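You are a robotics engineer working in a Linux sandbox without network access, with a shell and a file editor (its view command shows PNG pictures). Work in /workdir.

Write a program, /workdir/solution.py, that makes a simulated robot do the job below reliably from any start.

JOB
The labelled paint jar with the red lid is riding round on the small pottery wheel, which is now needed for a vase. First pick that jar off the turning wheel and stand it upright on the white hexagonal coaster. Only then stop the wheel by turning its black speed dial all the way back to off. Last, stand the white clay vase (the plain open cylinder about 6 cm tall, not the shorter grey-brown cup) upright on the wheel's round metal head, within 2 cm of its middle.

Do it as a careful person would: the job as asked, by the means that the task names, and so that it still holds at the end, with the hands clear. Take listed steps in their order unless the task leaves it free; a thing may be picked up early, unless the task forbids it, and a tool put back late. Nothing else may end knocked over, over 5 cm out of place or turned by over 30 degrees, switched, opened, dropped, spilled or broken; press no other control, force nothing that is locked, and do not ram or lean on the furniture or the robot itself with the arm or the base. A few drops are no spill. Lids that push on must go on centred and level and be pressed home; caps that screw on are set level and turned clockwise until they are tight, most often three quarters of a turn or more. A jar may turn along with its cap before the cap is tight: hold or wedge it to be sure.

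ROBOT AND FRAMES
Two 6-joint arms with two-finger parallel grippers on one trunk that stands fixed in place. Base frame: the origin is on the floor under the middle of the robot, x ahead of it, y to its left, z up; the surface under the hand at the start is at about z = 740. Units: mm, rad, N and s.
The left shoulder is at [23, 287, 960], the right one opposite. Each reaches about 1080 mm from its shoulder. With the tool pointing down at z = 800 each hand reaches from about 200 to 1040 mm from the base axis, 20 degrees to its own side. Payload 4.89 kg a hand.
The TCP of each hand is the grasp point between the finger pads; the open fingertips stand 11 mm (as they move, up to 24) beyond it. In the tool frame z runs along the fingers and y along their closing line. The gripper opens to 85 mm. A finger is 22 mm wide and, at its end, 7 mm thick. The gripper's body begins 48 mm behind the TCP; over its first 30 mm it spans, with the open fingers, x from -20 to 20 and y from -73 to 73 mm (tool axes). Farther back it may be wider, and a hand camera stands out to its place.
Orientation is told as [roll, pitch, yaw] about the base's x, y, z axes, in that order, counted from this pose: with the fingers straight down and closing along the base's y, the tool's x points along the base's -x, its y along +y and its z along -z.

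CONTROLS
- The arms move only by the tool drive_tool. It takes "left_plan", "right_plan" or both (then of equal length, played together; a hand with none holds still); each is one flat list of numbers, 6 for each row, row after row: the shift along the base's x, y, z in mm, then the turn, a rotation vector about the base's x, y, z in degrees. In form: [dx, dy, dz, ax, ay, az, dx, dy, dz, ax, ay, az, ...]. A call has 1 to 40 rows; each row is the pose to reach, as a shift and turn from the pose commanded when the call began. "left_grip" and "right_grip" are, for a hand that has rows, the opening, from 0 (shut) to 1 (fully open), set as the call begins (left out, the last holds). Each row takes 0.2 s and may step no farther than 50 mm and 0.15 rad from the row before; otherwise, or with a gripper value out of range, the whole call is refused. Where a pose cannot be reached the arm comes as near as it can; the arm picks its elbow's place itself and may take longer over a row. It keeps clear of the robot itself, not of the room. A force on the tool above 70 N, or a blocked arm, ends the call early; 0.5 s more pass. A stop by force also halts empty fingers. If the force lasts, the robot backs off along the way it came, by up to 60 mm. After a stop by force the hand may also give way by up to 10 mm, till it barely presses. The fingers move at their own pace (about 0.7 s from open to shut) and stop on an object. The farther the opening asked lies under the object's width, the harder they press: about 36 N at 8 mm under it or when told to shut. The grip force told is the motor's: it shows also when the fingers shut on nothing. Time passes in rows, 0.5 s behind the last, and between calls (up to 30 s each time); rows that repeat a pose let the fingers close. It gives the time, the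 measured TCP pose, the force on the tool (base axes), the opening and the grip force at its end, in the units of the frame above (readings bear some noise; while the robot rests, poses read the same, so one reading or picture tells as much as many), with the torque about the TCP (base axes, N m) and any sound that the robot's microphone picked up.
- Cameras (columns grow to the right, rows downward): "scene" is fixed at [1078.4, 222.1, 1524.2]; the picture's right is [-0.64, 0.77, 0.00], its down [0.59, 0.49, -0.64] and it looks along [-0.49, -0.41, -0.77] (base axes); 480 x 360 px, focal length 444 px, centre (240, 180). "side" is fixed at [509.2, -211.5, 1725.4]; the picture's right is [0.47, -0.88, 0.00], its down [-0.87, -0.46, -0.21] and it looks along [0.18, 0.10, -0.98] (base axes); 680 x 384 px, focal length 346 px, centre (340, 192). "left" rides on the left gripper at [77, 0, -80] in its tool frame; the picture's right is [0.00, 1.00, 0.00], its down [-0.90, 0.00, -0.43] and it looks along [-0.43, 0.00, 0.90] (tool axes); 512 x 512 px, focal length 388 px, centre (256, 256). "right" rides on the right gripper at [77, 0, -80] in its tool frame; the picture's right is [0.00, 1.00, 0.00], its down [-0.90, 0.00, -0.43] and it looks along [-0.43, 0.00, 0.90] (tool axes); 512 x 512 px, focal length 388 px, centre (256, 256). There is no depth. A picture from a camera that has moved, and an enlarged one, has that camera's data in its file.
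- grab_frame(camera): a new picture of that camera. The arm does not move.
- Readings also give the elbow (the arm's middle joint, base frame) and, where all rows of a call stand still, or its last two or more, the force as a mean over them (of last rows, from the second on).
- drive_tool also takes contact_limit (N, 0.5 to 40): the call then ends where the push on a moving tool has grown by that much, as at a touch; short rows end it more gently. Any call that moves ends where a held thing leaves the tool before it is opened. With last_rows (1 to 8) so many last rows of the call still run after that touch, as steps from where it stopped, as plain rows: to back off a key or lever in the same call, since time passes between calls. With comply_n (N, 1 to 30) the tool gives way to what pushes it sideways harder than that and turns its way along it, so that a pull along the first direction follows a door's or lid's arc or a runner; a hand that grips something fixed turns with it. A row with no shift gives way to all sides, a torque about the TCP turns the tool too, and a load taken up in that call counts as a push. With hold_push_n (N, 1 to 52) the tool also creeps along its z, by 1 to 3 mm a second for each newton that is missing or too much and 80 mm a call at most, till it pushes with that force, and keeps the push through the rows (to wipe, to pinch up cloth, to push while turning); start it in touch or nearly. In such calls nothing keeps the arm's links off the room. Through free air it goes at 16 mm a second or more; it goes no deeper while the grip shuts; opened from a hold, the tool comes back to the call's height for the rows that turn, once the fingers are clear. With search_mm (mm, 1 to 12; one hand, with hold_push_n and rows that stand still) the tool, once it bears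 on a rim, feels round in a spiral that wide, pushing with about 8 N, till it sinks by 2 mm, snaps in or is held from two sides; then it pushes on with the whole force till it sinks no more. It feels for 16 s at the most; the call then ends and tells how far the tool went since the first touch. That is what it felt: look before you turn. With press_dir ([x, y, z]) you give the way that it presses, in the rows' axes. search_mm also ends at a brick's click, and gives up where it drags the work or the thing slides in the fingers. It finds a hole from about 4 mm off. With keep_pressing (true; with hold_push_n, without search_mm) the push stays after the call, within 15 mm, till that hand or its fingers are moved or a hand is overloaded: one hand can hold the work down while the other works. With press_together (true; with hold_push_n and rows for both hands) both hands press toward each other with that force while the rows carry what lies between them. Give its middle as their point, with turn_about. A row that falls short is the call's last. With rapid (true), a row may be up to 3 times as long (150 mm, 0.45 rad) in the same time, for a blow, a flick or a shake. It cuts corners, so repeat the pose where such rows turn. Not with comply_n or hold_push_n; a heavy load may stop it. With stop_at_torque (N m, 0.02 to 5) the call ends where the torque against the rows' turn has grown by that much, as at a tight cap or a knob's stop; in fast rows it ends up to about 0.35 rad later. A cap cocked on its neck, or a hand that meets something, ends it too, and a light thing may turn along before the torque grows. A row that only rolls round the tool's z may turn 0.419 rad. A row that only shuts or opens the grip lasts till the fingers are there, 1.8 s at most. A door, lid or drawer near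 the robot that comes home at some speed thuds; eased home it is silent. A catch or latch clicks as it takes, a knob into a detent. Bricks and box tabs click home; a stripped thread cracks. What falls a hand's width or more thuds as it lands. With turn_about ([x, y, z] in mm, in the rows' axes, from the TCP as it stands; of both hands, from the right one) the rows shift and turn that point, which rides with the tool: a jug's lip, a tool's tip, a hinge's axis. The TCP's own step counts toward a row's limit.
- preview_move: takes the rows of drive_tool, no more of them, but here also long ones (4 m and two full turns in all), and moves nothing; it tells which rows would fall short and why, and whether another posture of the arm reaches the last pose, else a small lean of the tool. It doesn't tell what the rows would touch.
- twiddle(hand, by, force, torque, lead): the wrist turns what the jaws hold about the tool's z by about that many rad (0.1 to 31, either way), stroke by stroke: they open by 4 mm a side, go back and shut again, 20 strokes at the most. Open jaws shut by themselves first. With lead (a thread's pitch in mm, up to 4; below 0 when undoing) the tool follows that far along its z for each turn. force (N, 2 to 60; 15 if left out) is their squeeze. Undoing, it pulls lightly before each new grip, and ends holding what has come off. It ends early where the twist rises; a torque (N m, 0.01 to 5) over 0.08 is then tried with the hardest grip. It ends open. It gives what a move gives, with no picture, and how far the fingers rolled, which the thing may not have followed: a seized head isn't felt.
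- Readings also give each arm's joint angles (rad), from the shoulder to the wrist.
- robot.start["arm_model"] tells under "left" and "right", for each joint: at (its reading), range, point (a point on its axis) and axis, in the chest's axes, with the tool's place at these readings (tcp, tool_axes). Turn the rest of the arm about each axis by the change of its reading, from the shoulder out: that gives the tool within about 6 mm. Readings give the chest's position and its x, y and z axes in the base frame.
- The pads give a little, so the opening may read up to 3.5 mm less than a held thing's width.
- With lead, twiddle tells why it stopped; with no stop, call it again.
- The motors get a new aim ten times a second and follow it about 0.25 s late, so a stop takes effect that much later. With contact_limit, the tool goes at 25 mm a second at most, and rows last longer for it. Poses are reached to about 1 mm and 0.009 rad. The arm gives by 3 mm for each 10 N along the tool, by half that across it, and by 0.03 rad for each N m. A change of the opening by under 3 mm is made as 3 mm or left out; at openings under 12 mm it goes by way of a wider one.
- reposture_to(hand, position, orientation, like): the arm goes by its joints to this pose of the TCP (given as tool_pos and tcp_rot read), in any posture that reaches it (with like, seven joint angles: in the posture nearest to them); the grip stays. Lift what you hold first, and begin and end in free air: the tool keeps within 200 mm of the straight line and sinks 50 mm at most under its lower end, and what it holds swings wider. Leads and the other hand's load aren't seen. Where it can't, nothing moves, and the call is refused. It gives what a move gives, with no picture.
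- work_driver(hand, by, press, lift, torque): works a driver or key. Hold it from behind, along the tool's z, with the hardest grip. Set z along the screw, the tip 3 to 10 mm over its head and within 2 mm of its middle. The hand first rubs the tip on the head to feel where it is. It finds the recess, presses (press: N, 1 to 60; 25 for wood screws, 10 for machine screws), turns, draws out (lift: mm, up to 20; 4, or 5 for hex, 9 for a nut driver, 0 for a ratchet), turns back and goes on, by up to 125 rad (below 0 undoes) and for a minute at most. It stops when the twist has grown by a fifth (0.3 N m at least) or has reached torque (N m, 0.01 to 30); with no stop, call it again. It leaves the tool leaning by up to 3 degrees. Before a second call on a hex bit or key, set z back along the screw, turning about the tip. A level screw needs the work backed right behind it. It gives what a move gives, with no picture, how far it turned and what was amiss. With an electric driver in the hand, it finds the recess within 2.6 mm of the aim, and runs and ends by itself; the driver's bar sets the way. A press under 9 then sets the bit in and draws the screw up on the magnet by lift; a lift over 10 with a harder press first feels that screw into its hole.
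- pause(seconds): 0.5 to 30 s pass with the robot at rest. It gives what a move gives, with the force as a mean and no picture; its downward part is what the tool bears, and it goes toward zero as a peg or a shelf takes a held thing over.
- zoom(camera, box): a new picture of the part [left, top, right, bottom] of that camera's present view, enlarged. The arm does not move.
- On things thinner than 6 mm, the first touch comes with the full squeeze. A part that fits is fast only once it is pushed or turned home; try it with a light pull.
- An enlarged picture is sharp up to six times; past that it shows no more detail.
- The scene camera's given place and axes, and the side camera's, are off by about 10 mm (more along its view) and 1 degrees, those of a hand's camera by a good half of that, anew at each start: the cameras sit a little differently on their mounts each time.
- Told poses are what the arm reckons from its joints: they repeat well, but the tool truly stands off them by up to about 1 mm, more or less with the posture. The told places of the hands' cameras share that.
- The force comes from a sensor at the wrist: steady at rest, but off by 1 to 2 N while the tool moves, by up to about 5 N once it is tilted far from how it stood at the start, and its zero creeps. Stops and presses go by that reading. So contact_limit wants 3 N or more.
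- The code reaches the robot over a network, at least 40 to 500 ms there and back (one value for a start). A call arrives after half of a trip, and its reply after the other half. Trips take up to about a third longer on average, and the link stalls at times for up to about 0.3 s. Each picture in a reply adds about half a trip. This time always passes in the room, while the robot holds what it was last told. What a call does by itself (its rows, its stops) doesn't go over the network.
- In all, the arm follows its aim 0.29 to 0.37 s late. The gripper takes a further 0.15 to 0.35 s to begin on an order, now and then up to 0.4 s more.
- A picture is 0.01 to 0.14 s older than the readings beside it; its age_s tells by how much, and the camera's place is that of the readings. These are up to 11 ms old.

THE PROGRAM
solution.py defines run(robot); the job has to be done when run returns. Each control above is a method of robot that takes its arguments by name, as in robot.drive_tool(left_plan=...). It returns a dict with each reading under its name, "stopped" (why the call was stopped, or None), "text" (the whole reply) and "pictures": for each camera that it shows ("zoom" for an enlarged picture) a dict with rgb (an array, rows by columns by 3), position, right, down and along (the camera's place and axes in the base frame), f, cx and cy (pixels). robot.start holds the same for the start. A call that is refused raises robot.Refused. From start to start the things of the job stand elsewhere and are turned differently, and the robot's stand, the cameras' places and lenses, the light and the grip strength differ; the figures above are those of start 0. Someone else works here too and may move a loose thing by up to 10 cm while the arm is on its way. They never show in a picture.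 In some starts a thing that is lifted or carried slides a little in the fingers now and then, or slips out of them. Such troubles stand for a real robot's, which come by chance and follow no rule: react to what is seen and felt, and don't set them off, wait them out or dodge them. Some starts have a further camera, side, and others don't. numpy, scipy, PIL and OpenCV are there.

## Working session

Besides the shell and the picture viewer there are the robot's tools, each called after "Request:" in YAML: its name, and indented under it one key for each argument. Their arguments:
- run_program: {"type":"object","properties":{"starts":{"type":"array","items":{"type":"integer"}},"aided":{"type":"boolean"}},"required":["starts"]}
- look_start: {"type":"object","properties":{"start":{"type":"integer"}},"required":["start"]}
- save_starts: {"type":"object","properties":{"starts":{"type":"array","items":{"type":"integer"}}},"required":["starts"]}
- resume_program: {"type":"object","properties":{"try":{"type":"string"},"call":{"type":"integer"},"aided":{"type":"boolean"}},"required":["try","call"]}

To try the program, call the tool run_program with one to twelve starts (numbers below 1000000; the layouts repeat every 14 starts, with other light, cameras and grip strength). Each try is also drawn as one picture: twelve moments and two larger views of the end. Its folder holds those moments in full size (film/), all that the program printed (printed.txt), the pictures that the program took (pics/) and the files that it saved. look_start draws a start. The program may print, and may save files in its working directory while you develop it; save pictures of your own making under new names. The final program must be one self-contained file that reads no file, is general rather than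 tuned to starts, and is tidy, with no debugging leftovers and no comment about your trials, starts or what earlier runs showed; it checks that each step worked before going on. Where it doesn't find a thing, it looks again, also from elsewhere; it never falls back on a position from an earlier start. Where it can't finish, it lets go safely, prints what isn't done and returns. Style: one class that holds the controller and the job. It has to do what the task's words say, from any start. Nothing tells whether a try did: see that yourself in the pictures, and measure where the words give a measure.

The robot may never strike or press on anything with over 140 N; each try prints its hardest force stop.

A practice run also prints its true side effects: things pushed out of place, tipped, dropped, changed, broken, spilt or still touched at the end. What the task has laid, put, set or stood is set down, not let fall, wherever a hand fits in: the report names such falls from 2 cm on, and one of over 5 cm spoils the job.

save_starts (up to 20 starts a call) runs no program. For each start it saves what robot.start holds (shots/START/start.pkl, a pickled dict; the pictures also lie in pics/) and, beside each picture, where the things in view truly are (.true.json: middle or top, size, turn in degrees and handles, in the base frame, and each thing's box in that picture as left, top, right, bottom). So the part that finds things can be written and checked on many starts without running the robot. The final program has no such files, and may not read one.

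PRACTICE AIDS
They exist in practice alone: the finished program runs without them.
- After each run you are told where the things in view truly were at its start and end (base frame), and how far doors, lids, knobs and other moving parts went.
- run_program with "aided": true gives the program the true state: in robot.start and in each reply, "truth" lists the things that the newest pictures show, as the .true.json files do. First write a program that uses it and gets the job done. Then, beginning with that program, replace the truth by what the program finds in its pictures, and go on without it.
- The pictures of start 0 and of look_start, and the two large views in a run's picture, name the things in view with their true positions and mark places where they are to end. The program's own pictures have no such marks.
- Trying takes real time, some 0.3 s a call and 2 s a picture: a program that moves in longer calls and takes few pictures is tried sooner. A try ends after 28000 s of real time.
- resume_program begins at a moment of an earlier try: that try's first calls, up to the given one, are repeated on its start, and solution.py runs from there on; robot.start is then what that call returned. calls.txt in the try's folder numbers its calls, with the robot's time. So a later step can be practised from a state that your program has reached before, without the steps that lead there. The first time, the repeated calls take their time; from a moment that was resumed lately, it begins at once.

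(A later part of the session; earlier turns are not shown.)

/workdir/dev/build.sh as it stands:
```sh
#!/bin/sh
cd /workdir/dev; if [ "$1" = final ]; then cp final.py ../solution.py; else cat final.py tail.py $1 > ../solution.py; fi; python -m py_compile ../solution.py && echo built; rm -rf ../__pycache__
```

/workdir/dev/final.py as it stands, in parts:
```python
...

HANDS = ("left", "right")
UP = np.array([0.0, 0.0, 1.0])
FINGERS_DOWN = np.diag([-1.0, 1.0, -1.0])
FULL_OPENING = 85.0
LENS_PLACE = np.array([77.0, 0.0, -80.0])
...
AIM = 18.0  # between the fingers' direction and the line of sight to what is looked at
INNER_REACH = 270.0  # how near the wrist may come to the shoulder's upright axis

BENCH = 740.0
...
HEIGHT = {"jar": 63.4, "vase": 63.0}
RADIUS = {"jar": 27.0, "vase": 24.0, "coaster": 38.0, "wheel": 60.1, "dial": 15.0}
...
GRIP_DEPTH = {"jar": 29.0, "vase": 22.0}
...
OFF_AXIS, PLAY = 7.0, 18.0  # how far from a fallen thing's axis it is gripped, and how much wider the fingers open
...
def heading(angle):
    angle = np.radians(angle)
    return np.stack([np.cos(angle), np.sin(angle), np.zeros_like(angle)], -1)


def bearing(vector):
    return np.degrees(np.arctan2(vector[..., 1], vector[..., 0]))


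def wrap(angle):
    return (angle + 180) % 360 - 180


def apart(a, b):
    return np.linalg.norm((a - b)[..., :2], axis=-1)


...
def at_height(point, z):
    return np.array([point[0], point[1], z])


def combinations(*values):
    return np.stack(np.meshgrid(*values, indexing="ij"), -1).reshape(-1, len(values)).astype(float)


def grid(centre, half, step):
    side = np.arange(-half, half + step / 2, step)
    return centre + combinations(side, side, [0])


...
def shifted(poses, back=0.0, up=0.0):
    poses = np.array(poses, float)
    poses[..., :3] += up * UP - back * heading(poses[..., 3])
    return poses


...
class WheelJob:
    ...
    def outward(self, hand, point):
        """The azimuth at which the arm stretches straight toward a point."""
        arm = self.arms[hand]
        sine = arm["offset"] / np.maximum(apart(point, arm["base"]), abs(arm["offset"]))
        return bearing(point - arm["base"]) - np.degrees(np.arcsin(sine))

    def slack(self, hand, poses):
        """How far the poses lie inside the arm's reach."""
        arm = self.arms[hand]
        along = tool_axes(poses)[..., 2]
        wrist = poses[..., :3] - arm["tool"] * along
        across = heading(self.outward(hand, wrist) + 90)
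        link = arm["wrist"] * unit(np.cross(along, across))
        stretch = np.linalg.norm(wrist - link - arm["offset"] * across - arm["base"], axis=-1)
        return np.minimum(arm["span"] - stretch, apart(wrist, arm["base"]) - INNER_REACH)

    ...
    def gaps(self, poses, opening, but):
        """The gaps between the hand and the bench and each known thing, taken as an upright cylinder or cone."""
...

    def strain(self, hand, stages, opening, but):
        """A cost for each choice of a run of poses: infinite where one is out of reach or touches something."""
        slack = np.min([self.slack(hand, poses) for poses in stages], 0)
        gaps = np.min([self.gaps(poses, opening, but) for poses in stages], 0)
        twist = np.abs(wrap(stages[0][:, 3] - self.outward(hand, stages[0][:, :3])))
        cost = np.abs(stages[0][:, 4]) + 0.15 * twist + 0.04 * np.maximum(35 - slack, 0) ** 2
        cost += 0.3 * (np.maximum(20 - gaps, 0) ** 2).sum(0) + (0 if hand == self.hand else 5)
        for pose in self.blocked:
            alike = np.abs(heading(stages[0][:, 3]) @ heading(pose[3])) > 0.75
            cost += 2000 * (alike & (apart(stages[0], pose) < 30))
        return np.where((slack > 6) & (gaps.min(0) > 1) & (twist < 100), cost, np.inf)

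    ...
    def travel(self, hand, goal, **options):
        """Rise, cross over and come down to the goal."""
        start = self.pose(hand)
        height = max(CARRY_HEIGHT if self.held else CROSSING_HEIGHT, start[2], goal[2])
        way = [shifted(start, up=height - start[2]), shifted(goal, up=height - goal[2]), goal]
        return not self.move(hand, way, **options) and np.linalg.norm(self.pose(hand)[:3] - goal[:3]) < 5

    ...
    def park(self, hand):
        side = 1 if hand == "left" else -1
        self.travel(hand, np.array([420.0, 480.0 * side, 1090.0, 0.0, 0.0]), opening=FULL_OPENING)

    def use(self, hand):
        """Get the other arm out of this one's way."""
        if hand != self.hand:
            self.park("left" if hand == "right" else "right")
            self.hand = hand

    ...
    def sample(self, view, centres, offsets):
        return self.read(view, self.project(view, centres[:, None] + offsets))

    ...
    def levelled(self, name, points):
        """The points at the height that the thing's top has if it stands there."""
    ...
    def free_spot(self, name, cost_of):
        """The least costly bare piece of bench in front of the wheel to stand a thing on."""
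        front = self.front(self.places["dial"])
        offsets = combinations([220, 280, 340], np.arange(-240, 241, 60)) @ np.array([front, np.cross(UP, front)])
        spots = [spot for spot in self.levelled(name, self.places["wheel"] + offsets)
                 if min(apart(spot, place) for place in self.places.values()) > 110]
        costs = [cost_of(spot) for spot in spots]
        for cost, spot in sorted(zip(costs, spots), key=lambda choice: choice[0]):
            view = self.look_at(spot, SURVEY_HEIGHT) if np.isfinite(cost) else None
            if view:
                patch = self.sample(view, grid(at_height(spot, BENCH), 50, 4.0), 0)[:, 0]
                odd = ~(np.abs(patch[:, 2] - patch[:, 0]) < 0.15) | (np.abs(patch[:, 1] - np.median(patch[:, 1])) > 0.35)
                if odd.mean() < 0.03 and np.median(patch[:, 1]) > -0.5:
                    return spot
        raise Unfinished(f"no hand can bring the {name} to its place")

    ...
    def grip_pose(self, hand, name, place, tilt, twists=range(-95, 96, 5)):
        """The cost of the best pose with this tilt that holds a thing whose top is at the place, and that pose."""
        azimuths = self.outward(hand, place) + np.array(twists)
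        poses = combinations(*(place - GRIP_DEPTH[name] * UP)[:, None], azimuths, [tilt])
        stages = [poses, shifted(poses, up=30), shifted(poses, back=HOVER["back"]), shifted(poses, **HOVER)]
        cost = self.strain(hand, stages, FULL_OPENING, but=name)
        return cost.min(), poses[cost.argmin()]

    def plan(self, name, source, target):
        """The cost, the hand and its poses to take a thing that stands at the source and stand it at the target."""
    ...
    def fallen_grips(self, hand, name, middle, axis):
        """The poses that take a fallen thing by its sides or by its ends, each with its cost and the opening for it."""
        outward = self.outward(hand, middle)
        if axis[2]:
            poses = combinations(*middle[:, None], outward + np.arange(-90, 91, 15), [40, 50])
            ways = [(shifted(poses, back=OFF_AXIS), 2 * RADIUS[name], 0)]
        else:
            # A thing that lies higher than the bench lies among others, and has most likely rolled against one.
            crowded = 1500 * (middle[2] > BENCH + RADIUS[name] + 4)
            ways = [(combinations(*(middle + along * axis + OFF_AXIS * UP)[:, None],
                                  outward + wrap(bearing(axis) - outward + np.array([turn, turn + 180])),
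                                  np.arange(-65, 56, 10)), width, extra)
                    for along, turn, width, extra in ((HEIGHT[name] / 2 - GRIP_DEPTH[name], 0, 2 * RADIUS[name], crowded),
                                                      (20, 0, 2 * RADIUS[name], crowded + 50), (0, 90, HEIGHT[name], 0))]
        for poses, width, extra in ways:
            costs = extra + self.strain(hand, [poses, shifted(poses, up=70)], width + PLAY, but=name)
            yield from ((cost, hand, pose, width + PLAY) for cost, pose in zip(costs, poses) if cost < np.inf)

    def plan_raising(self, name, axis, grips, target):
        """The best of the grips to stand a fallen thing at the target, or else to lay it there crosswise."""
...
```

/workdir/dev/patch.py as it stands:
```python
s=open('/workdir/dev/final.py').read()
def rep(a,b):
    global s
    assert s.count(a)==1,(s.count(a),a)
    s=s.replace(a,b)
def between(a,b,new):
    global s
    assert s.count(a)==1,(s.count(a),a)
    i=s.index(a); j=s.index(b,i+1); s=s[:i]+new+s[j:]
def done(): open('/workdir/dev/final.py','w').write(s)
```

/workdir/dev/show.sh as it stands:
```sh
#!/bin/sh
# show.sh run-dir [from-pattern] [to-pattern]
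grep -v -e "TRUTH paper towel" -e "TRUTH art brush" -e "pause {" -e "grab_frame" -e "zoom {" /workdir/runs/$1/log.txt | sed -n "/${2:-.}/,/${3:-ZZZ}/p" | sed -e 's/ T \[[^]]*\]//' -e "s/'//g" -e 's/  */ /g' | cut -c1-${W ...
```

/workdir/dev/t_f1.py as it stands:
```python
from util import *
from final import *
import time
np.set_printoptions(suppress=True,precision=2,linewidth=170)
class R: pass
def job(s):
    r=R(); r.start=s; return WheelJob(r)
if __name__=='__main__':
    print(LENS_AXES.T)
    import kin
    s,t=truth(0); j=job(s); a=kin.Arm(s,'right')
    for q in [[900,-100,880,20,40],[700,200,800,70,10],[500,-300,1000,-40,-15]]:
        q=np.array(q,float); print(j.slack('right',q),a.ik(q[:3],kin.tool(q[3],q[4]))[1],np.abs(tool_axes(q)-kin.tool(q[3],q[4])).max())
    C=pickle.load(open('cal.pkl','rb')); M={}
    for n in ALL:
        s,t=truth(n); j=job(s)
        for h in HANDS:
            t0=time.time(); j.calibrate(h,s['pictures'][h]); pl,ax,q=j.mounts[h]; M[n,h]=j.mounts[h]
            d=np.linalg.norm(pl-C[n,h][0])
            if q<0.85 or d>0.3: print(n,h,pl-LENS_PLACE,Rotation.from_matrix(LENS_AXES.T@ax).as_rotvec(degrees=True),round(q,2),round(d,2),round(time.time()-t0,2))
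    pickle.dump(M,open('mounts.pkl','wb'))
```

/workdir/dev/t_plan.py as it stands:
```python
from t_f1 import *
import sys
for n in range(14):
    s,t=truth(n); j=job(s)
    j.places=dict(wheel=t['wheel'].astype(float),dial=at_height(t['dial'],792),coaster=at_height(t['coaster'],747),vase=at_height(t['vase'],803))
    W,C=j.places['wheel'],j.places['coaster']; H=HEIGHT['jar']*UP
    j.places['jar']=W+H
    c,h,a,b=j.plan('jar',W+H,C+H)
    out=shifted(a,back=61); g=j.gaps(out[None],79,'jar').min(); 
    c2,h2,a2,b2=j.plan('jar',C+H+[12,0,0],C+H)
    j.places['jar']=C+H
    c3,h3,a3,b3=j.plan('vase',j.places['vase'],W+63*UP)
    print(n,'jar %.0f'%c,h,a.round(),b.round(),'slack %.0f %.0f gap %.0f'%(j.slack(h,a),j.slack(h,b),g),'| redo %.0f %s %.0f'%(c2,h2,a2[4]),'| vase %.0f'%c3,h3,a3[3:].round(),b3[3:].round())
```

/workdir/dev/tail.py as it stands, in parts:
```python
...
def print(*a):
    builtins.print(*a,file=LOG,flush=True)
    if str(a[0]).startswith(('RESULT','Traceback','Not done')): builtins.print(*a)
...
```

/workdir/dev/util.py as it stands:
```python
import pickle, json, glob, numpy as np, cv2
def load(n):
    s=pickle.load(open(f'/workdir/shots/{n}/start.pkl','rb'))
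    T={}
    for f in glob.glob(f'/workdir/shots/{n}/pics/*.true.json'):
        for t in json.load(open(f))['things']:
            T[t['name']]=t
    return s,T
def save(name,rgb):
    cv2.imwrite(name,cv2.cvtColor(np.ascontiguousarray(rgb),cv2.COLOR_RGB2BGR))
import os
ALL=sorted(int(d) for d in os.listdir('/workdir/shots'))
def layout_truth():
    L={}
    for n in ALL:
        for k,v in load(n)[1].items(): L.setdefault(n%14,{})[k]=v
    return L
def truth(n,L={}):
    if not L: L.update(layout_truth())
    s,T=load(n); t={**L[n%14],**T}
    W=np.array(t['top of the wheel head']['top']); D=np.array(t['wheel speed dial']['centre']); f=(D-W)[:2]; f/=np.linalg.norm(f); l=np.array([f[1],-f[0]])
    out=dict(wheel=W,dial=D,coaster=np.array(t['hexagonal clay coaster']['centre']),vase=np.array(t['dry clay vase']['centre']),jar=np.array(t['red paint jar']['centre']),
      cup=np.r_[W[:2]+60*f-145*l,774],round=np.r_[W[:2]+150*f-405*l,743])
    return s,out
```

```bash
cd /workdir/dev; cat > p9.py <<'EOF'
from patch import *
rep('''HANDS = ("left", "right")
''','''HANDS = ("left", "right")
OTHER = {"left": "right", "right": "left"}
PARKED = {"left": np.array([420.0, 480.0, 1090.0, 0.0, 0.0]), "right": np.array([420.0, -480.0, 1090.0, 0.0, 0.0])}
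''')
rep('''        return np.minimum(arm["span"] - stretch, apart(wrist, arm["base"]) - INNER_REACH)''',
'''        parked = PARKED[OTHER[hand]][:3]
        inner = np.min([apart(wrist, arm["base"]), apart(wrist, parked), apart(poses[..., :3], parked)], 0)
        return np.minimum(arm["span"] - stretch, inner - ELBOW_ROOM)''')
rep('''INNER_REACH = 270.0  # how near the wrist may come to the shoulder's upright axis''','''ELBOW_ROOM = 270.0  # how near a hand may come to its shoulder's upright axis or to the parked hand''')
rep('''        side = 1 if hand == "left" else -1
        self.travel(hand, np.array([420.0, 480.0 * side, 1090.0, 0.0, 0.0]), opening=FULL_OPENING)
''','''        self.travel(hand, PARKED[hand], opening=FULL_OPENING)
''')
rep('''self.park("left" if hand == "right" else "right")''','''self.park(OTHER[hand])''')
rep('''    def strain(self, hand, stages, opening, but):
        """A cost for each choice of a run of poses: infinite where one is out of reach or touches something."""''',
'''    def strain(self, hand, stages, opening, but, least_gap=1.0):
        """A cost for each choice of a run of poses: infinite where one is out of reach or too near something."""''')
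rep('''        cost += 0.3 * (np.maximum(20 - gaps, 0) ** 2).sum(0) + (0 if hand == self.hand else 5)
''','''        cost += (0.3 * np.maximum(20 - gaps, 0) ** 2 + 3000 * (gaps < 1)).sum(0) + (0 if hand == self.hand else 5)
''')
rep('''(gaps.min(0) > 1) & (twist''','''(gaps.min(0) > least_gap) & (twist''')
rep('''width + PLAY, but=name)''','''width + PLAY, but=name, least_gap=-12)''')
done()
EOF
python p9.py; python t_plan.py | cut -c1-170; cat > t_g.py <<'EOF'
from t_f1 import *
s,t=truth(48); j=job(s)
j.places=dict(wheel=t['wheel'].astype(float),dial=at_height(t['dial'],792),coaster=at_height(t['coaster'],747),vase=np.array([497,610,803.]))
m=np.array([509,543.9,765.9]); a=heading(np.array(-158.)); j.places['jar']=m+27*UP; j.hand='left'
G=sorted([g for h in HANDS for g in j.fallen_grips(h,'jar',m,a)],key=lambda g:g[0])
for g in G[:8]: print(round(g[0]),g[1],g[2],g[3],j.gaps(g[2][None],g[3],'jar').ravel())
print(len(G))
front=j.front(j.places['dial'])
offsets = combinations([220, 280, 340], np.arange(-240, 241, 60)) @ np.array([front, np.cross(UP, front)])
for sp in j.levelled('jar',j.places['wheel']+offsets):
    if min(apart(sp,p) for p in j.places.values())>110: r=j.plan_raising('jar',a,G,sp); print(sp,r[0],r[2:4] if len(r)>1 else '')
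EOF
python t_g.py
```

```text
0 jar 91 right [ 976. -155.  876.    8.   40.] [ 541. -193.  781.   11.   40.] slack 104 113 gap 21 | redo 90 right 40 | vase 48 right [17. 18.] [ 8. 18.]
1 jar 91 right [1011.  -49.  876.   14.   40.] [503. -34. 781.  28.  40.] slack 36 168 gap 21 | redo 91 right 40 | vase 125 left [ 1. 50.] [-29.  50.]
2 jar 99 left [700. 580. 876.  26.  40.] [324. 312. 781.  61.  40.] slack 238 38 gap 21 | redo 107 left 40 | vase 12 left [30.  0.] [26.  0.]
3 jar 91 left [976. -14. 876. -18.  40.] [792. 136. 781. -11.  40.] slack 43 272 gap 21 | redo 90 left 40 | vase 82 left [ 9. 35.] [-23.  35.]
4 jar 91 right [976. -85. 876.  12.  40.] [761. 221. 781.  39.  40.] slack 82 108 gap 21 | redo 90 left 40 | vase 60 right [29. 22.] [12. 22.]
5 jar 98 left [750. 580. 876.  24.  40.] [370. 382. 781.  68.  40.] slack 286 42 gap 21 | redo 105 left 40 | vase 14 left [87.  0.] [24.  0.]
6 jar 98 left [700. 630. 876.  30.  40.] [377. 395. 781.  65.  40.] slack 252 32 gap 21 | redo 104 left 40 | vase 12 left [24.  0.] [30.  0.]
7 jar 91 right [976. -85. 876.  12.  40.] [723. 256. 781.  37.  40.] slack 82 96 gap 21 | redo 90 left 40 | vase 108 left [ 8. 45.] [-27.  45.]
8 jar 91 right [976. -85. 876.  12.  40.] [681.  84. 781.  29.  40.] slack 82 204 gap 21 | redo 91 left 40 | vase 108 left [ 6. 45.] [-27.  45.]
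9 jar 91 right [1011.  -49.  876.   14.   40.] [581. -72. 781.  21.  40.] slack 36 206 gap 21 | redo 91 right 40 | vase 125 left [ 6. 50.] [-29.  50.]
10 jar 91 right [976. -85. 876.  12.  40.] [637.  -9. 781.  25.  40.] slack 82 265 gap 21 | redo 91 right 40 | vase 63 right [ 5. 22.] [17. 22.]
11 jar 91 right [976. -85. 876.  12.  40.] [508. -68. 781.  25.  40.] slack 82 150 gap 21 | redo 91 right 40 | vase 60 right [37. 22.] [17. 22.]
12 jar 91 right [976. -85. 876.  12.  40.] [668. 124. 781.  32.  40.] slack 82 164 gap 21 | redo 90 left 40 | vase 104 right [35. 42.] [12. 42.]
13 jar 105 right [1047.  -85.  876.   16.   45.] [796. 164. 781.  30.  45.] slack 27 125 gap 20 | redo 90 left 40 | vase inf left [-96.   0.] [-115.    0.]
3194 left [490.46 536.41 772.9   22.    15.  ] 72.0 [ 14.72 156.3  102.16  99.94   0.07 136.97  59.4   71.16  90.6 ]
3195 left [509.  543.9 772.9 112.    5. ] 81.4 [ 19.37  76.57  38.99 105.97  34.21  51.65  -3.92  15.28  49.61]
3197 left [509.  543.9 772.9 112.   15. ] 81.4 [ 17.86  76.6   43.74 103.07  34.52  51.83  -3.55  17.14  53.12]
3207 left [490.46 536.41 772.9   22.     5.  ] 72.0 [ 16.13 142.79 103.29 113.99  -2.04 119.24  61.72  72.29  91.1 ]
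3207 left [509.  543.9 772.9 112.   25. ] 81.4 [16.81 76.95 48.43 98.67 33.28 52.74 -3.54 18.39 54.85]
3208 left [490.46 536.41 772.9   22.    25.  ] 72.0 [ 13.87 154.37 100.41  81.43   0.02 147.85  57.51  69.41  89.95]
3218 left [509.  543.9 772.9 112.   35. ] 81.4 [16.25 77.61 50.86 94.28 32.44 54.39 -3.56 19.89 55.2 ]
3221 left [490.46 536.41 772.9   22.    35.  ] 72.0 [ 13.59 152.94  98.97  64.3   -0.14 146.53  56.12  67.97  89.44]
23
[480.  870.  803.4] 3272.6765488122696 (array([490.46, 536.41, 772.9 ,  22.  ,  25.  ]), array([480.  , 870.  , 774.4 ,  59.54, -65.  ]))
[480.  810.  803.4] 3272.6765488122696 (array([490.46, 536.41, 772.9 ,  22.  ,  25.  ]), array([480.  , 810.  , 774.4 ,  56.39, -65.  ]))
[480.  750.  803.4] 3272.687320451851 (array([490.46, 536.41, 772.9 ,  22.  ,  25.  ]), array([480.  , 750.  , 774.4 ,  52.68, -65.  ]))
[420.  870.  803.4] 3272.6765488122696 (array([490.46, 536.41, 772.9 ,  22.  ,  25.  ]), array([420.  , 870.  , 774.4 ,  64.77, -65.  ]))
[420.  810.  803.4] 3272.6765488122696 (array([490.46, 536.41, 772.9 ,  22.  ,  25.  ]), array([420. , 810. , 774.4,  61.9, -65. ]))
[420.  750.  803.4] 3272.6765488122696 (array([490.46, 536.41, 772.9 ,  22.  ,  25.  ]), array([420.  , 750.  , 774.4 ,  58.42, -65.  ]))
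[420.  690.  803.4] 3280.9265488122696 (array([490.46, 536.41, 772.9 ,  22.  ,  25.  ]), array([420.  , 690.  , 774.4 , 109.18, -65.  ]))
[360.  870.  803.4] 3272.6765488122696 (array([490.46, 536.41, 772.9 ,  22.  ,  25.  ]), array([360.  , 870.  , 774.4 ,  70.64, -65.  ]))
[360.  810.  803.4] 3272.6765488122696 (array([490.46, 536.41, 772.9 ,  22.  ,  25.  ]), array([360.  , 810.  , 774.4 ,  68.22, -65.  ]))
[360.  750.  803.4] 3272.6765488122696 (array([490.46, 536.41, 772.9 ,  22.  ,  25.  ]), array([360. , 750. , 774.4,  65.2, -65. ]))
[360.  690.  803.4] 3272.6765488122696 (array([490.46, 536.41, 772.9 ,  22.  ,  25.  ]), array([360.  , 690.  , 774.4 ,  61.36, -65.  ]))
[360.  630.  803.4] 3272.6765488122696 (array([490.46, 536.41, 772.9 ,  22.  ,  25.  ]), array([360.  , 630.  , 774.4 ,  56.44, -65.  ]))
[360.  570.  803.4] 3275.9765315848854 (array([490.46, 536.41, 772.9 ,  22.  ,  25.  ]), array([360. , 570. , 774.4,  35.1, -65. ]))
[360.  510.  803.4] 3274.6157709895765 (array([490.46, 536.41, 772.9 ,  22.  ,  25.  ]), array([360.  , 510.  , 774.4 ,  32.02, -65.  ]))
```

```bash
cd /workdir/dev; awk 'length>120{print FNR": "$0}' final.py
```

```text
166:         points = np.vstack([points, points * [-1, 1, 1], np.linspace((40, 15, -95), (86, 15, -84), 4), [(97, 15, -107)]])
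685:                 odd = ~(np.abs(patch[:, 2] - patch[:, 0]) < 0.15) | (np.abs(patch[:, 1] - np.median(patch[:, 1])) > 0.35)
705:                 (taking, start), (setting, end) = (self.grip_pose(hand, name, place, tilt) for place in (source, target))
721:                     for along, turn, width, extra in ((HEIGHT[name] / 2 - GRIP_DEPTH[name], 0, 2 * RADIUS[name], crowded),
722:                                                       (20, 0, 2 * RADIUS[name], crowded + 50), (0, 90, HEIGHT[name], 0))]
776:         """How far a standing thing, or the wheel, is from its noted place as seen from just above; None if it is gone."""
861:             stop = self.free_spot(name, lambda spot: self.plan(name, source, spot)[0] + self.plan(name, spot, target)[0])
```

```bash
cd /workdir/dev; cat > p9.py <<'EOF'
from patch import *
rep('''        points = np.vstack([points, points * [-1, 1, 1], np.linspace((40, 15, -95), (86, 15, -84), 4), [(97, 15, -107)]])
''','''        camera = np.vstack([np.linspace((40, 15, -95), (86, 15, -84), 4), (97, 15, -107)])
        points = np.vstack([points, points * [-1, 1, 1], camera])
''')
rep('''                patch = self.sample(view, grid(at_height(spot, BENCH), 50, 4.0), 0)[:, 0]
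                odd = ~(np.abs(patch[:, 2] - patch[:, 0]) < 0.15) | (np.abs(patch[:, 1] - np.median(patch[:, 1])) > 0.35)
                if odd.mean() < 0.03 and np.median(patch[:, 1]) > -0.5:
''','''                red, green, blue = self.sample(view, grid(at_height(spot, BENCH), 50, 4.0), 0)[:, 0].T
                wooden = (np.abs(blue - red) < 0.15) & (np.abs(green - np.median(green)) < 0.35)
                if wooden.mean() > 0.97 and np.median(green) > -0.5:
''')
rep('''                (taking, start), (setting, end) = (self.grip_pose(hand, name, place, tilt) for place in (source, target))
''','''                taking, start = self.grip_pose(hand, name, source, tilt)
                setting, end = self.grip_pose(hand, name, target, tilt)
''')
between('''        outward = self.outward(hand, middle)
        if axis[2]:''','''        for poses, width, extra in ways:''','''        outward, girth = self.outward(hand, middle), 2 * RADIUS[name]
        if axis[2]:
            poses = combinations(*middle[:, None], outward + np.arange(-90, 91, 15), [40, 50])
            ways = [(shifted(poses, back=OFF_AXIS), girth, 0)]
        else:
            # A thing that lies higher than the bench lies among others, and has most likely rolled against one.
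            crowded = 1500 * (middle[2] > BENCH + RADIUS[name] + 4)
            grips = [(HEIGHT[name] / 2 - GRIP_DEPTH[name], 0, girth, crowded), (20, 0, girth, crowded + 50),
                     (0, 90, HEIGHT[name], 0)]
            ways = [(combinations(*(middle + along * axis + OFF_AXIS * UP)[:, None],
                                  outward + wrap(bearing(axis) - outward + np.array([turn, turn + 180])),
                                  np.arange(-65, 56, 10)), width, extra) for along, turn, width, extra in grips]
''')
rep('''"""How far a standing thing, or the wheel, is from its noted place as seen from just above; None if it is gone."""''','''"""How far a standing thing or the wheel is seen to be from its noted place; None if it is not there."""''')
rep('''            stop = self.free_spot(name, lambda spot: self.plan(name, source, spot)[0] + self.plan(name, spot, target)[0])
''','''            stop = self.free_spot(name, lambda via: self.plan(name, source, via)[0] + self.plan(name, via, target)[0])
''')
done()
EOF
python p9.py; awk 'length>120{print FNR": "$0}' final.py; python t_plan.py | cut -c1-100 | head -3; python t_g.py | head -3; sh build.sh exp26.py; sed -i 's/^SEED,LOOPS=.*/SEED,LOOPS=0,0/' exp26.py; sh build.sh exp26.py
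```

```text
0 jar 91 right [ 976. -155.  876.    8.   40.] [ 541. -193.  781.   11.   40.] slack 104 113 gap 21 
1 jar 91 right [1011.  -49.  876.   14.   40.] [503. -34. 781.  28.  40.] slack 36 168 gap 21 | redo
2 jar 99 left [700. 580. 876.  26.  40.] [324. 312. 781.  61.  40.] slack 238 38 gap 21 | redo 107 l
3194 left [490.46 536.41 772.9   22.    15.  ] 72.0 [ 14.72 156.3  102.16  99.94   0.07 136.97  59.4   71.16  90.6 ]
3195 left [509.  543.9 772.9 112.    5. ] 81.4 [ 19.37  76.57  38.99 105.97  34.21  51.65  -3.92  15.28  49.61]
3197 left [509.  543.9 772.9 112.   15. ] 81.4 [ 17.86  76.6   43.74 103.07  34.52  51.83  -3.55  17.14  53.12]
built
built
```

Request:
run_program:
  starts: [48,50,44,47]
  aided: true

```text
start 48: the program ran to its end; ended at 315 s after 144 calls; force stops 0; side effects: red paint tipped; red paint was dropped, not set down; picture: runs/026_start48/film.png
truly, at the start (base frame, mm): red paint jar middle [686.0, 622.0, 872.0], turned -150.0 degrees; hexagonal clay coaster middle [377.0, 395.0, 743.0], turned -98.0 degrees; wheel speed dial middle [595.0, 630.0, 794.0], turned to 60.0 degrees (shut 0.0, open 120.0); dry clay vase middle [499.0, 606.0, 771.0], turned -168.0 degrees; top of the wheel head top [700.0, 630.0, 842.0], turned -140.0 degrees; red paint jar lid middle [686.0, 622.0, 899.0], turned -150.0 degrees; lump of soft clay middle [570.0, 84.0, 766.0]; canvas board middle [595.0, 80.0, 746.0], turned -90.0 degrees; wheel head middle [700.0, 630.0, 838.0], turned to 2829.5 degrees (shut 0.0, open 180.0); kitchen scale tare button middle [534.0, 785.0, 759.0], slid to -0.0 (shut 0.0, open 2.0); clay roller middle [655.0, 80.0, 765.0], turned -90.0 degrees; round clay coaster middle [550.0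, 225.0, 743.0], turned -90.0 degrees; mini pottery wheel middle [671.0, 630.0, 787.0], turned -90.0 degrees; damp clay tile middle [553.0, 475.0, 752.0], turned -90.0 degrees; damp clay cup middle [640.0, 485.0, 774.0], turned -90.0 degrees; kitchen scale middle [620.0, 840.0, 749.0], turned -90.0 degrees
truly, at the end (base frame, mm): hexagonal clay coaster middle [377.0, 395.0, 743.0], turned -98.0 degrees; wheel speed dial middle [595.0, 630.0, 794.0], turned to 60.0 degrees (shut 0.0, open 120.0); dry clay vase middle [499.0, 606.0, 771.0], turned -168.0 degrees; top of the wheel head top [700.0, 630.0, 842.0], turned -97.0 degrees; pink sponge middle [750.0, -115.0, 756.0]; emery cloth middle [691.0, -200.0, 743.0], its own corners [[641.0, -174.0, 755.0], [597.0, -246.0, 744.0], [808.0, -213.0, 745.0], [774.0, -166.0, 740.0]], 100% lying open; rubber stamp middle [855.0, -105.0, 777.0], turned -80.0 degrees; ball stylus middle [821.0, -308.0, 745.0], turned -61.0 degrees; clay chiminea middle [665.0, -365.0, 792.0], turned -106.0 degrees; sanding sponge middle [593.0, -278.0, 753.0]; care card middle [765.0, -10.0, 740.0], its own corners [[699.0, -44.0, 740.0], [826.0, -53.0, 740.0], [831.0, 23.0, 740.0], [704.0, 32.0, 740.0]], 100% lying open; maroon paint brush middle [931.0, -151.0, 745.0], turned 96.0 degrees; sandpaper middle [828.0, -381.0, 745.0], its own corners [[777.0, -325.0, 748.0], [790.0, -478.0, 740.0], [907.0, -423.0, 742.0], [853.0, -284.0, 755.0]], 100% lying open; steel modelling tool middle [756.0, -419.0, 743.0], turned 91.0 degrees; ink pad middle [884.0, 5.0, 747.0], turned -90.0 degrees; paper towel middle [656.0, -404.0, 740.0], its own corners [[583.0, -325.0, 740.0], [590.0, -508.0, 740.0], [746.0, -496.0, 740.0], [710.0, -284.0, 740.0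]], 100% lying open
truly, parts that move: wheel speed dial turns from 0 (shut) to 120 (open) degrees: 60 at the start, 60 to 60 on the way, 60 at the end; wheel head turns from 0 (shut) to 180 (open) degrees: 2829.5 at the start, 2829.5 to 110596 on the way, 110596 at the end; kitchen scale tare button slides from 0 (shut) to 2 (open) mm: -0 at the start, -0 to -0 on the way, -0 at the end; water sprayer trigger turns from 0 (shut) to 20 (open) degrees: -0 at the start, -0 to -0 on the way, -0 at the end; heat dial turns from 0 (shut) to 120 (open) degrees: 0 at the start, 0 to 0 on the way, 0 at the end; power knob turns from 0 (shut) to 70 (open) degrees: 0 at the start, 0 to 0 on the way, 0 at the end; dryer door turns from 0 (shut) to 115 (open) degrees: 0 at the start, 0 to 0 on the way, 0 at the end; upper dryer rack slides from 0 (shut) to 130 (open) mm: 0 at the start, 0 to 0 on the way, 0 at the end
Not done the jar was not found

start 50: the program ran to its end; ended at 336 s after 138 calls; force stops 0; side effects: dry vase was dropped, not set down; red paint was dropped, not set down; picture: runs/026_start50/film.png
truly, at the start (base frame, mm): red paint jar middle [971.0, -70.0, 872.0], turned 111.0 degrees; hexagonal clay coaster middle [681.0, 84.0, 743.0], turned -57.0 degrees; wheel speed dial middle [902.0, -10.0, 794.0], turned to 60.0 degrees (shut 0.0, open 120.0); dry clay vase middle [847.0, 362.0, 771.0], turned -58.0 degrees; top of the wheel head top [976.0, -85.0, 842.0], turned 121.0 degrees; unpainted clay star middle [723.0, -264.0, 752.0], turned -135.0 degrees; round clay coaster middle [583.0, -265.0, 743.0], turned -135.0 degrees; damp clay bowl middle [772.0, -206.0, 762.0], turned -135.0 degrees; ware board middle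 [742.0, -170.0, 744.0], turned -135.0 degrees; damp clay tile middle [762.0, -90.0, 752.0], turned -135.0 degrees; damp clay cup middle [831.0, -144.0, 774.0], turned -135.0 degrees; water sprayer trigger middle [944.0, -286.0, 920.0], turned to -0.0 degrees (shut 0.0, open 20.0); lump of soft clay middle [498.0, -378.0, 766.0]; water jug middle [856.0, -368.0, 812.0], turned 115.0 degrees; clay roller middle [555.0, -442.0, 765.0], turned -135.0 degrees; canvas board middle [513.0, -399.0, 746.0], turned -135.0 degrees
truly, at the end (base frame, mm): red paint jar middle [678.0, 82.0, 777.0], turned 83.0 degrees; hexagonal clay coaster middle [681.0, 84.0, 743.0], turned -57.0 degrees; wheel speed dial middle [902.0, -10.0, 794.0], turned to 0.0 degrees (shut 0.0, open 120.0); dry clay vase middle [977.0, -84.0, 873.0], turned 154.0 degrees; top of the wheel head top [976.0, -85.0, 842.0], turned -23.0 degrees; lump of soft clay middle [498.0, -378.0, 766.0]; clay roller middle [555.0, -442.0, 765.0], turned -135.0 degrees; canvas board middle [513.0, -399.0, 746.0], turned -135.0 degrees; pink sponge middle [484.0, -647.0, 756.0]; care card middle [569.0, -583.0, 740.0], its own corners [[499.0, -560.0, 740.0], [582.0, -656.0, 740.0], [640.0, -606.0, 740.0], [556.0, -510.0, 740.0]], 100% lying open; emery cloth middle [383.0, -665.0, 743.0], its own corners [[366.0, -612.0, 755.0], [284.0, -631.0, 744.0], [456.0, -757.0, 745.0], [466.0, -700.0, 740.0]], 100% lying open; sanding sponge middle [258.0, -651.0, 753.0]; wooden modelling spatula middle [635.0, -517.0, 742.0], turned -45.0 degrees; rubber stamp middle [566.0, -714.0, 777.0], turned -125.0 degrees; art brush middle [775.0, -624.0, 866.0], turned -117.0 degrees; round clay coaster middle [583.0, -265.0, 743.0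], turned -135.0 degrees
truly, parts that move: wheel speed dial turns from 0 (shut) to 120 (open) degrees: 60 at the start, -0 to 60.3 on the way, 0 at the end; water sprayer trigger turns from 0 (shut) to 20 (open) degrees: -0 at the start, -0 to -0 on the way, -0 at the end; kitchen scale tare button slides from 0 (shut) to 2 (open) mm: -0 at the start, -0 to -0 on the way, -0 at the end; wheel head turns from 0 (shut) to 180 (open) degrees: 9590.3 at the start, 9590.3 to 65991.6 on the way, 65991.6 at the end; heat dial turns from 0 (shut) to 120 (open) degrees: 0 at the start, 0 to 0 on the way, 0 at the end; power knob turns from 0 (shut) to 70 (open) degrees: 0 at the start, 0 to 0 on the way, 0 at the end
RESULT jar [678.  82. 777.] [681.  84. 743.]
RESULT vase [977. -84. 873.] [976. -85. 842.]

start 44: the program ran to its end; ended at 727 s after 422 calls; force stops 0; side effects: dry vase tipped; damp cup was pushed out of place; dry vase was dropped, not set down; picture: runs/026_start44/film.png
truly, at the start (base frame, mm): red paint jar middle [685.0, 582.0, 872.0], turned 174.0 degrees; hexagonal clay coaster middle [324.0, 312.0, 743.0], turned -161.0 degrees; wheel speed dial middle [595.0, 580.0, 794.0], turned to 60.0 degrees (shut 0.0, open 120.0); dry clay vase middle [489.0, 608.0, 771.0], turned -36.0 degrees; top of the wheel head top [700.0, 580.0, 842.0], turned -176.0 degrees; red paint jar lid middle [685.0, 582.0, 899.0], turned 174.0 degrees; lump of soft clay middle [570.0, 34.0, 766.0]; clay roller middle [655.0, 30.0, 765.0], turned -90.0 degrees; kitchen scale tare button middle [534.0, 735.0, 759.0], slid to -0.0 (shut 0.0, open 2.0); canvas board middle [595.0, 30.0, 746.0], turned -90.0 degrees; wheel head middle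 [700.0, 580.0, 838.0], turned to 2793.5 degrees (shut 0.0, open 180.0); damp clay tile middle [553.0, 425.0, 752.0], turned -90.0 degrees; mini pottery wheel middle [671.0, 580.0, 787.0], turned -90.0 degrees; damp clay cup middle [640.0, 435.0, 774.0], turned -90.0 degrees; round clay coaster middle [550.0, 175.0, 743.0], turned -90.0 degrees; kitchen scale middle [620.0, 790.0, 749.0], turned -90.0 degrees
truly, at the end (base frame, mm): red paint jar middle [323.0, 310.0, 777.0], turned 167.0 degrees; hexagonal clay coaster middle [324.0, 312.0, 743.0], turned -161.0 degrees; wheel speed dial middle [595.0, 580.0, 794.0], turned to 0.1 degrees (shut 0.0, open 120.0); dry clay vase middle [332.0, 571.0, 763.0], turned -64.0 degrees; top of the wheel head top [700.0, 580.0, 842.0], turned -173.0 degrees; red paint jar lid middle [323.0, 310.0, 804.0], turned 167.0 degrees; clay pinch bowl middle [617.0, -488.0, 751.0], turned -90.0 degrees; clay stopper middle [611.0, -527.0, 748.0], turned -90.0 degrees; clay chiminea middle [665.0, -415.0, 792.0], turned -106.0 degrees; sanding sponge middle [593.0, -328.0, 753.0]; tall clay pot middle [672.0, -510.0, 761.0], turned -90.0 degrees; clay ball middle [623.0, -615.0, 749.0], turned -90.0 degrees; clay ball middle [631.0, -610.0, 749.0], turned -90.0 degrees; paper towel middle [656.0, -454.0, 740.0], its own corners [[583.0, -375.0, 740.0], [590.0, -558.0, 740.0], [746.0, -546.0, 740.0], [710.0, -334.0, 740.0]], 100% lying open; small clay dish middle [660.0, -553.0, 747.0], turned -90.0 degrees; miniature clay altar middle [633.0, -624.0, 761.0], turned -90.0 degrees
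truly, parts that move: wheel speed dial turns from 0 (shut) to 120 (open) degrees: 60 at the start, -0 to 60.2 on the way, 0.1 at the end; kitchen scale tare button slides from 0 (shut) to 2 (open) mm: -0 at the start, -0 to -0 on the way, -0 at the end; wheel head turns from 0 (shut) to 180 (open) degrees: 2793.5 at the start, 2793.5 to 130237 on the way, 130237 at the end; water sprayer trigger turns from 0 (shut) to 20 (open) degrees: -0 at the start, -0 to -0 on the way, -0 at the end; heat dial turns from 0 (shut) to 120 (open) degrees: 0 at the start, 0 to 0 on the way, 0 at the end; power knob turns from 0 (shut) to 70 (open) degrees: 0 at the start, 0 to 0 on the way, 0 at the end; dryer door turns from 0 (shut) to 115 (open) degrees: 0 at the start, 0 to 0 on the way, 0 at the end
RESULT jar [323. 310. 777.] [324. 312. 743.]
Not done the vase is not on the middle of the wheel

start 47: the program ran to its end; ended at 542 s after 231 calls; force stops 0; side effects: red paint was dropped, not set down; dry vase was dropped, not set down; picture: runs/026_start47/film.png
truly, at the start (base frame, mm): red paint jar middle [735.0, 576.0, 872.0], turned -165.0 degrees; hexagonal clay coaster middle [370.0, 382.0, 743.0], turned 152.0 degrees; wheel speed dial middle [645.0, 580.0, 794.0], turned to 60.0 degrees (shut 0.0, open 120.0); dry clay vase middle [319.0, 619.0, 771.0], turned -59.0 degrees; top of the wheel head top [750.0, 580.0, 842.0], turned -155.0 degrees; red paint jar lid middle [735.0, 576.0, 899.0], turned -165.0 degrees; wheel head middle [750.0, 580.0, 838.0], turned to 2815.1 degrees (shut 0.0, open 180.0); lump of soft clay middle [620.0, 35.0, 766.0]; damp clay tile middle [603.0, 425.0, 752.0], turned -90.0 degrees; mini pottery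 wheel middle [720.0, 580.0, 787.0], turned -90.0 degrees; damp clay cup middle [690.0, 435.0, 774.0], turned -90.0 degrees; round clay coaster middle [600.0, 175.0, 743.0], turned -90.0 degrees; canvas board middle [645.0, 30.0, 746.0], turned -90.0 degrees; kitchen scale tare button middle [584.0, 735.0, 759.0], slid to -0.0 (shut 0.0, open 2.0); water sprayer trigger middle [869.0, 415.0, 920.0], turned to -0.0 degrees (shut 0.0, open 20.0); clay roller middle [705.0, 30.0, 765.0], turned -90.0 degrees
truly, at the end (base frame, mm): red paint jar middle [369.0, 380.0, 777.0], turned -132.0 degrees; hexagonal clay coaster middle [370.0, 382.0, 743.0], turned 152.0 degrees; wheel speed dial middle [645.0, 580.0, 794.0], turned to 0.0 degrees (shut 0.0, open 120.0); dry clay vase middle [749.0, 580.0, 873.0], turned 95.0 degrees; top of the wheel head top [750.0, 580.0, 842.0], turned -14.0 degrees; red paint jar lid middle [369.0, 381.0, 804.0], turned -132.0 degrees; damp clay tile middle [602.0, 425.0, 752.0], turned -89.0 degrees; clay pinch bowl middle [667.0, -488.0, 751.0], turned -90.0 degrees; clay stopper middle [661.0, -527.0, 748.0], turned -90.0 degrees; damp clay cup middle [695.0, 427.0, 774.0], turned -94.0 degrees; wheel head middle [750.0, 580.0, 838.0], turned to 110235.6 degrees (shut 0.0, open 180.0); ware board middle [645.0, 355.0, 744.0], turned -90.0 degrees; sanding sponge middle [643.0, -327.0, 753.0]; clay chiminea middle [715.0, -415.0, 792.0], turned -106.0 degrees; clay ball middle [673.0, -614.0, 749.0], turned -90.0 degrees; damp clay bowl middle [692.0, 350.0, 762.0], turned -90.0 degrees
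truly, parts that move: wheel speed dial turns from 0 (shut) to 120 (open) degrees: 60 at the start, -0 to 60 on the way, 0 at the end; wheel head turns from 0 (shut) to 180 (open) degrees: 2815.1 at the start, 2815.1 to 110236 on the way, 110236 at the end; kitchen scale tare button slides from 0 (shut) to 2 (open) mm: -0 at the start, -0 to -0 on the way, -0 at the end; water sprayer trigger turns from 0 (shut) to 20 (open) degrees: -0 at the start, -0 to -0 on the way, -0 at the end; power knob turns from 0 (shut) to 70 (open) degrees: 0 at the start, 0 to 0 on the way, 0 at the end; dryer door turns from 0 (shut) to 115 (open) degrees: 0 at the start, 0 to 0 on the way, 0 at the end; heat dial turns from 0 (shut) to 120 (open) degrees: 0 at the start, 0 to 0 on the way, 0 at the end
RESULT jar [369. 380. 777.] [370. 382. 743.]
RESULT vase [749. 580. 873.] [750. 580. 842.]
```

```bash
cd /workdir; python dev/rec.py '026_*' | cut -c1-1500; W=150 sh dev/show.sh 026_start48 'INJECT' | head -12
```

```text
== 026_start44
pick set[324 310 781 60 40 ]
INJECT jar 95 of 459 MOVED damp clay cup [644. 429. 774.] pick BLOCKED#44 FAIL pick MOVED damp clay cup [641. 429. 776.] MOVED damp clay cup [641. 428. 774.] set[324 310 781 60 40 ] DROP#58 MOVED damp clay cup [655. 422. 774.] nf0.9  F:0.93 [607.1 415.9 771.5] -100 0.06576725522574664 err [2.1 -5.1 -4.5] STAND set[480 459 774 13 -5 ] F:0.92 [484.1 459.1 762.1] -81 0.2233895677833186 err [1.1 -1.9 -4.9] STAND set[480 339 774 7 -65 ] pick set[324 310 781 60 40 ] RESULT jar [323. 310. 777.] [324. 312. 743.] pick set[700 578 883 25 0 ]
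INJECT vase 99 of 214 nf0.97 nf0.42 nf0.48 nf0.49 F:0.92 [332. 570.9 765.1] -154 0.05351326290776695 err [0. -0.1 2.1] STAND F:0.91 [316.4 553.1 775.1] -147 0.19613694783861257 err [-15.6 -17.9 12.1] STAND F:0.91 [335. 568.1 764.3] -149 0.15277459827221176 err [3. -2.9 1.3] STAND F:0.92 [329. 562.1 769.1] -150 0.1365982918235331 err [-3. -8.9 6.1] STAND F:0.92 [318.2 554.9 775.5] -143 0.1634533964204961 err [-13.8 -16.1 12.5] STAND F:0.92 [327.4 562.5 768.5] -149 0.13756080242453048 err [-4.6 -8.5 5.5] STAND F:0.92 [313.4 551.1 777.5] -146 0.18279304936883162 err [-18.6 -19.9 14.5] STAND F:0.92 [325.2 560.7 770.5] -148 0.1424001891059506 err [-6.8 -10.3 7.5] STAND F:0.93 [315.2 551.7 776.3] -147 0.19613694783861257 err [-16.8 -19.3 13.3] STAND Not done the vase is not on the middle of the wheel
== 026_start47
pick set[370 381 781 68 40 ]
INJECT jar 79 of 425 MOVED damp clay cup [693. 430. 775.] MOVED damp clay cup [695. 427. 774.] F:0.97 [668.1 471.6 775.3] -167 -0.05711240474398322 err [-0.9 -0.4 0.3] STAND set[529 640 774 30 35 ] F:0.9 [529. 641.7 762.1] 121 0.15738395789324164 err [-2. 2.7 -3.9] STAND set[529 520 774 28 25 ] pick set[370 381 781 68 40 ] RESULT jar [369. 380. 777.] [370. 382. 743.] pick set[749 580 883 24 0 ]
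INJECT vase 84 of 433 nf0.96 nf0.33 F:0.96 [296.7 618.6 764.7] 167 0.07304905536807682 err [-1.3 1.6 2.7] STAND set[529 639 771 30 -5 ] F:0.97 [527.8 641.7 765.1] 122 0.05268832090254689 err [-0.2 1.7 3.1] STAND set[530 519 781 28 25 ] pick set[749 580 883 24 0 ] RESULT vase [749. 580. 873.] [750. 580. 842.]
== 026_start48
pick set[378 394 781 65 40 ]
INJECT jar 82 of 397 nf0.36 MOVED clay ball [631. -560. 749.] MOVED clay ball [623. -565. 749.] MOVED clay ball [631. -560. 749.] MOVED clay ball [623. -565. 749.] MOVED clay ball [631. -560. 749.] MOVED clay ball [623. -565. 749.] MOVED clay ball [631. -560. 749.] MOVED clay ball [623. -565. 749.] MOVED clay ball [631. -560. 749.] MOVED clay ball [623. -565. 749.] MOVED clay ball [631. -560. 749.] MOVED clay ball [623. -565. 749.] MOVED clay ball [631. -560. 749.] nf0.38 nf0.27 nf0.4  nf0.41 nf0.29 nf0.44 MOVED clay ball [623. -565. 749.] nf0.41 nf0.34 nf0.42 Not done the jar was not found
== 026_start50
pick set[681 85 781 29 40 ]
INJECT jar 94 of 338 pick set[681 85 781 29 40 ] RESULT jar [678. 82. 777.] [681. 84. 743.] pick set[976 -85 883 -26 45 ]
INJECT vase 79 of 466 nf0.92 F:0.96 [869.8 304.1 761.7] 55 0.049455916952433725 err [2.8 2.1 -0.3] STAND set[863 113 781 -11 55 ] pick set[976 -85 883 12 25 ] RESULT vase [977. -84. 873.] [976. -85. 842.]
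INJECT jar 82 of 397
 #32 t=98.8 l rows=7 {} -> [633.2 579.9 924.9 37. 40.2] F [-0.2 -1.1 0.1] open 52.4 32.5 
 TRUTH red paint jar [626. 576. 921.] tilt 0 now None
 #33 t=100.7 l rows=4 {left_grip: 0.68} -> [584.9 544.7 924.7 42.3 39.9] F [-0.1 -1.6 1.5] open 57.7 0.0 
 TRUTH red paint jar [253. 555. 767.] tilt 90 now None
 #34 t=103.1 l rows=3 {left_grip: 0.0} -> [585. 544.8 924.8 42.3 39.8] F [ 0. -1.5 1.5] open 0.0 25.0 heard: thud
 TRUTH red paint jar [ 88. 364. 27.] tilt 90 now None
let_go
 #35 t=105.4 l rows=3 {left_grip: 1.0} -> [585.1 544.8 924.8 42.3 39.8] F [ 0.1 -1.7 1.2] open 84.8 0.1 
 #36 t=108.0 l rows=9 {} -> [555.3 517.5 995.7 42.3 39.8] F [ 0.1 -0.9 0.7] open 84.8 0.1 
 #37 t=111.1 l rows=11 {left_grip: 1.0} -> [606.2 556.5 969. 27.9 -6.2] F [-0.2 0. 0.3] open 84.8 0.2 
 search jar z 905 [(0.1, [671.0, 666.3]), (0.06, [630.9, 498.6])] err [583. 302.3]
```

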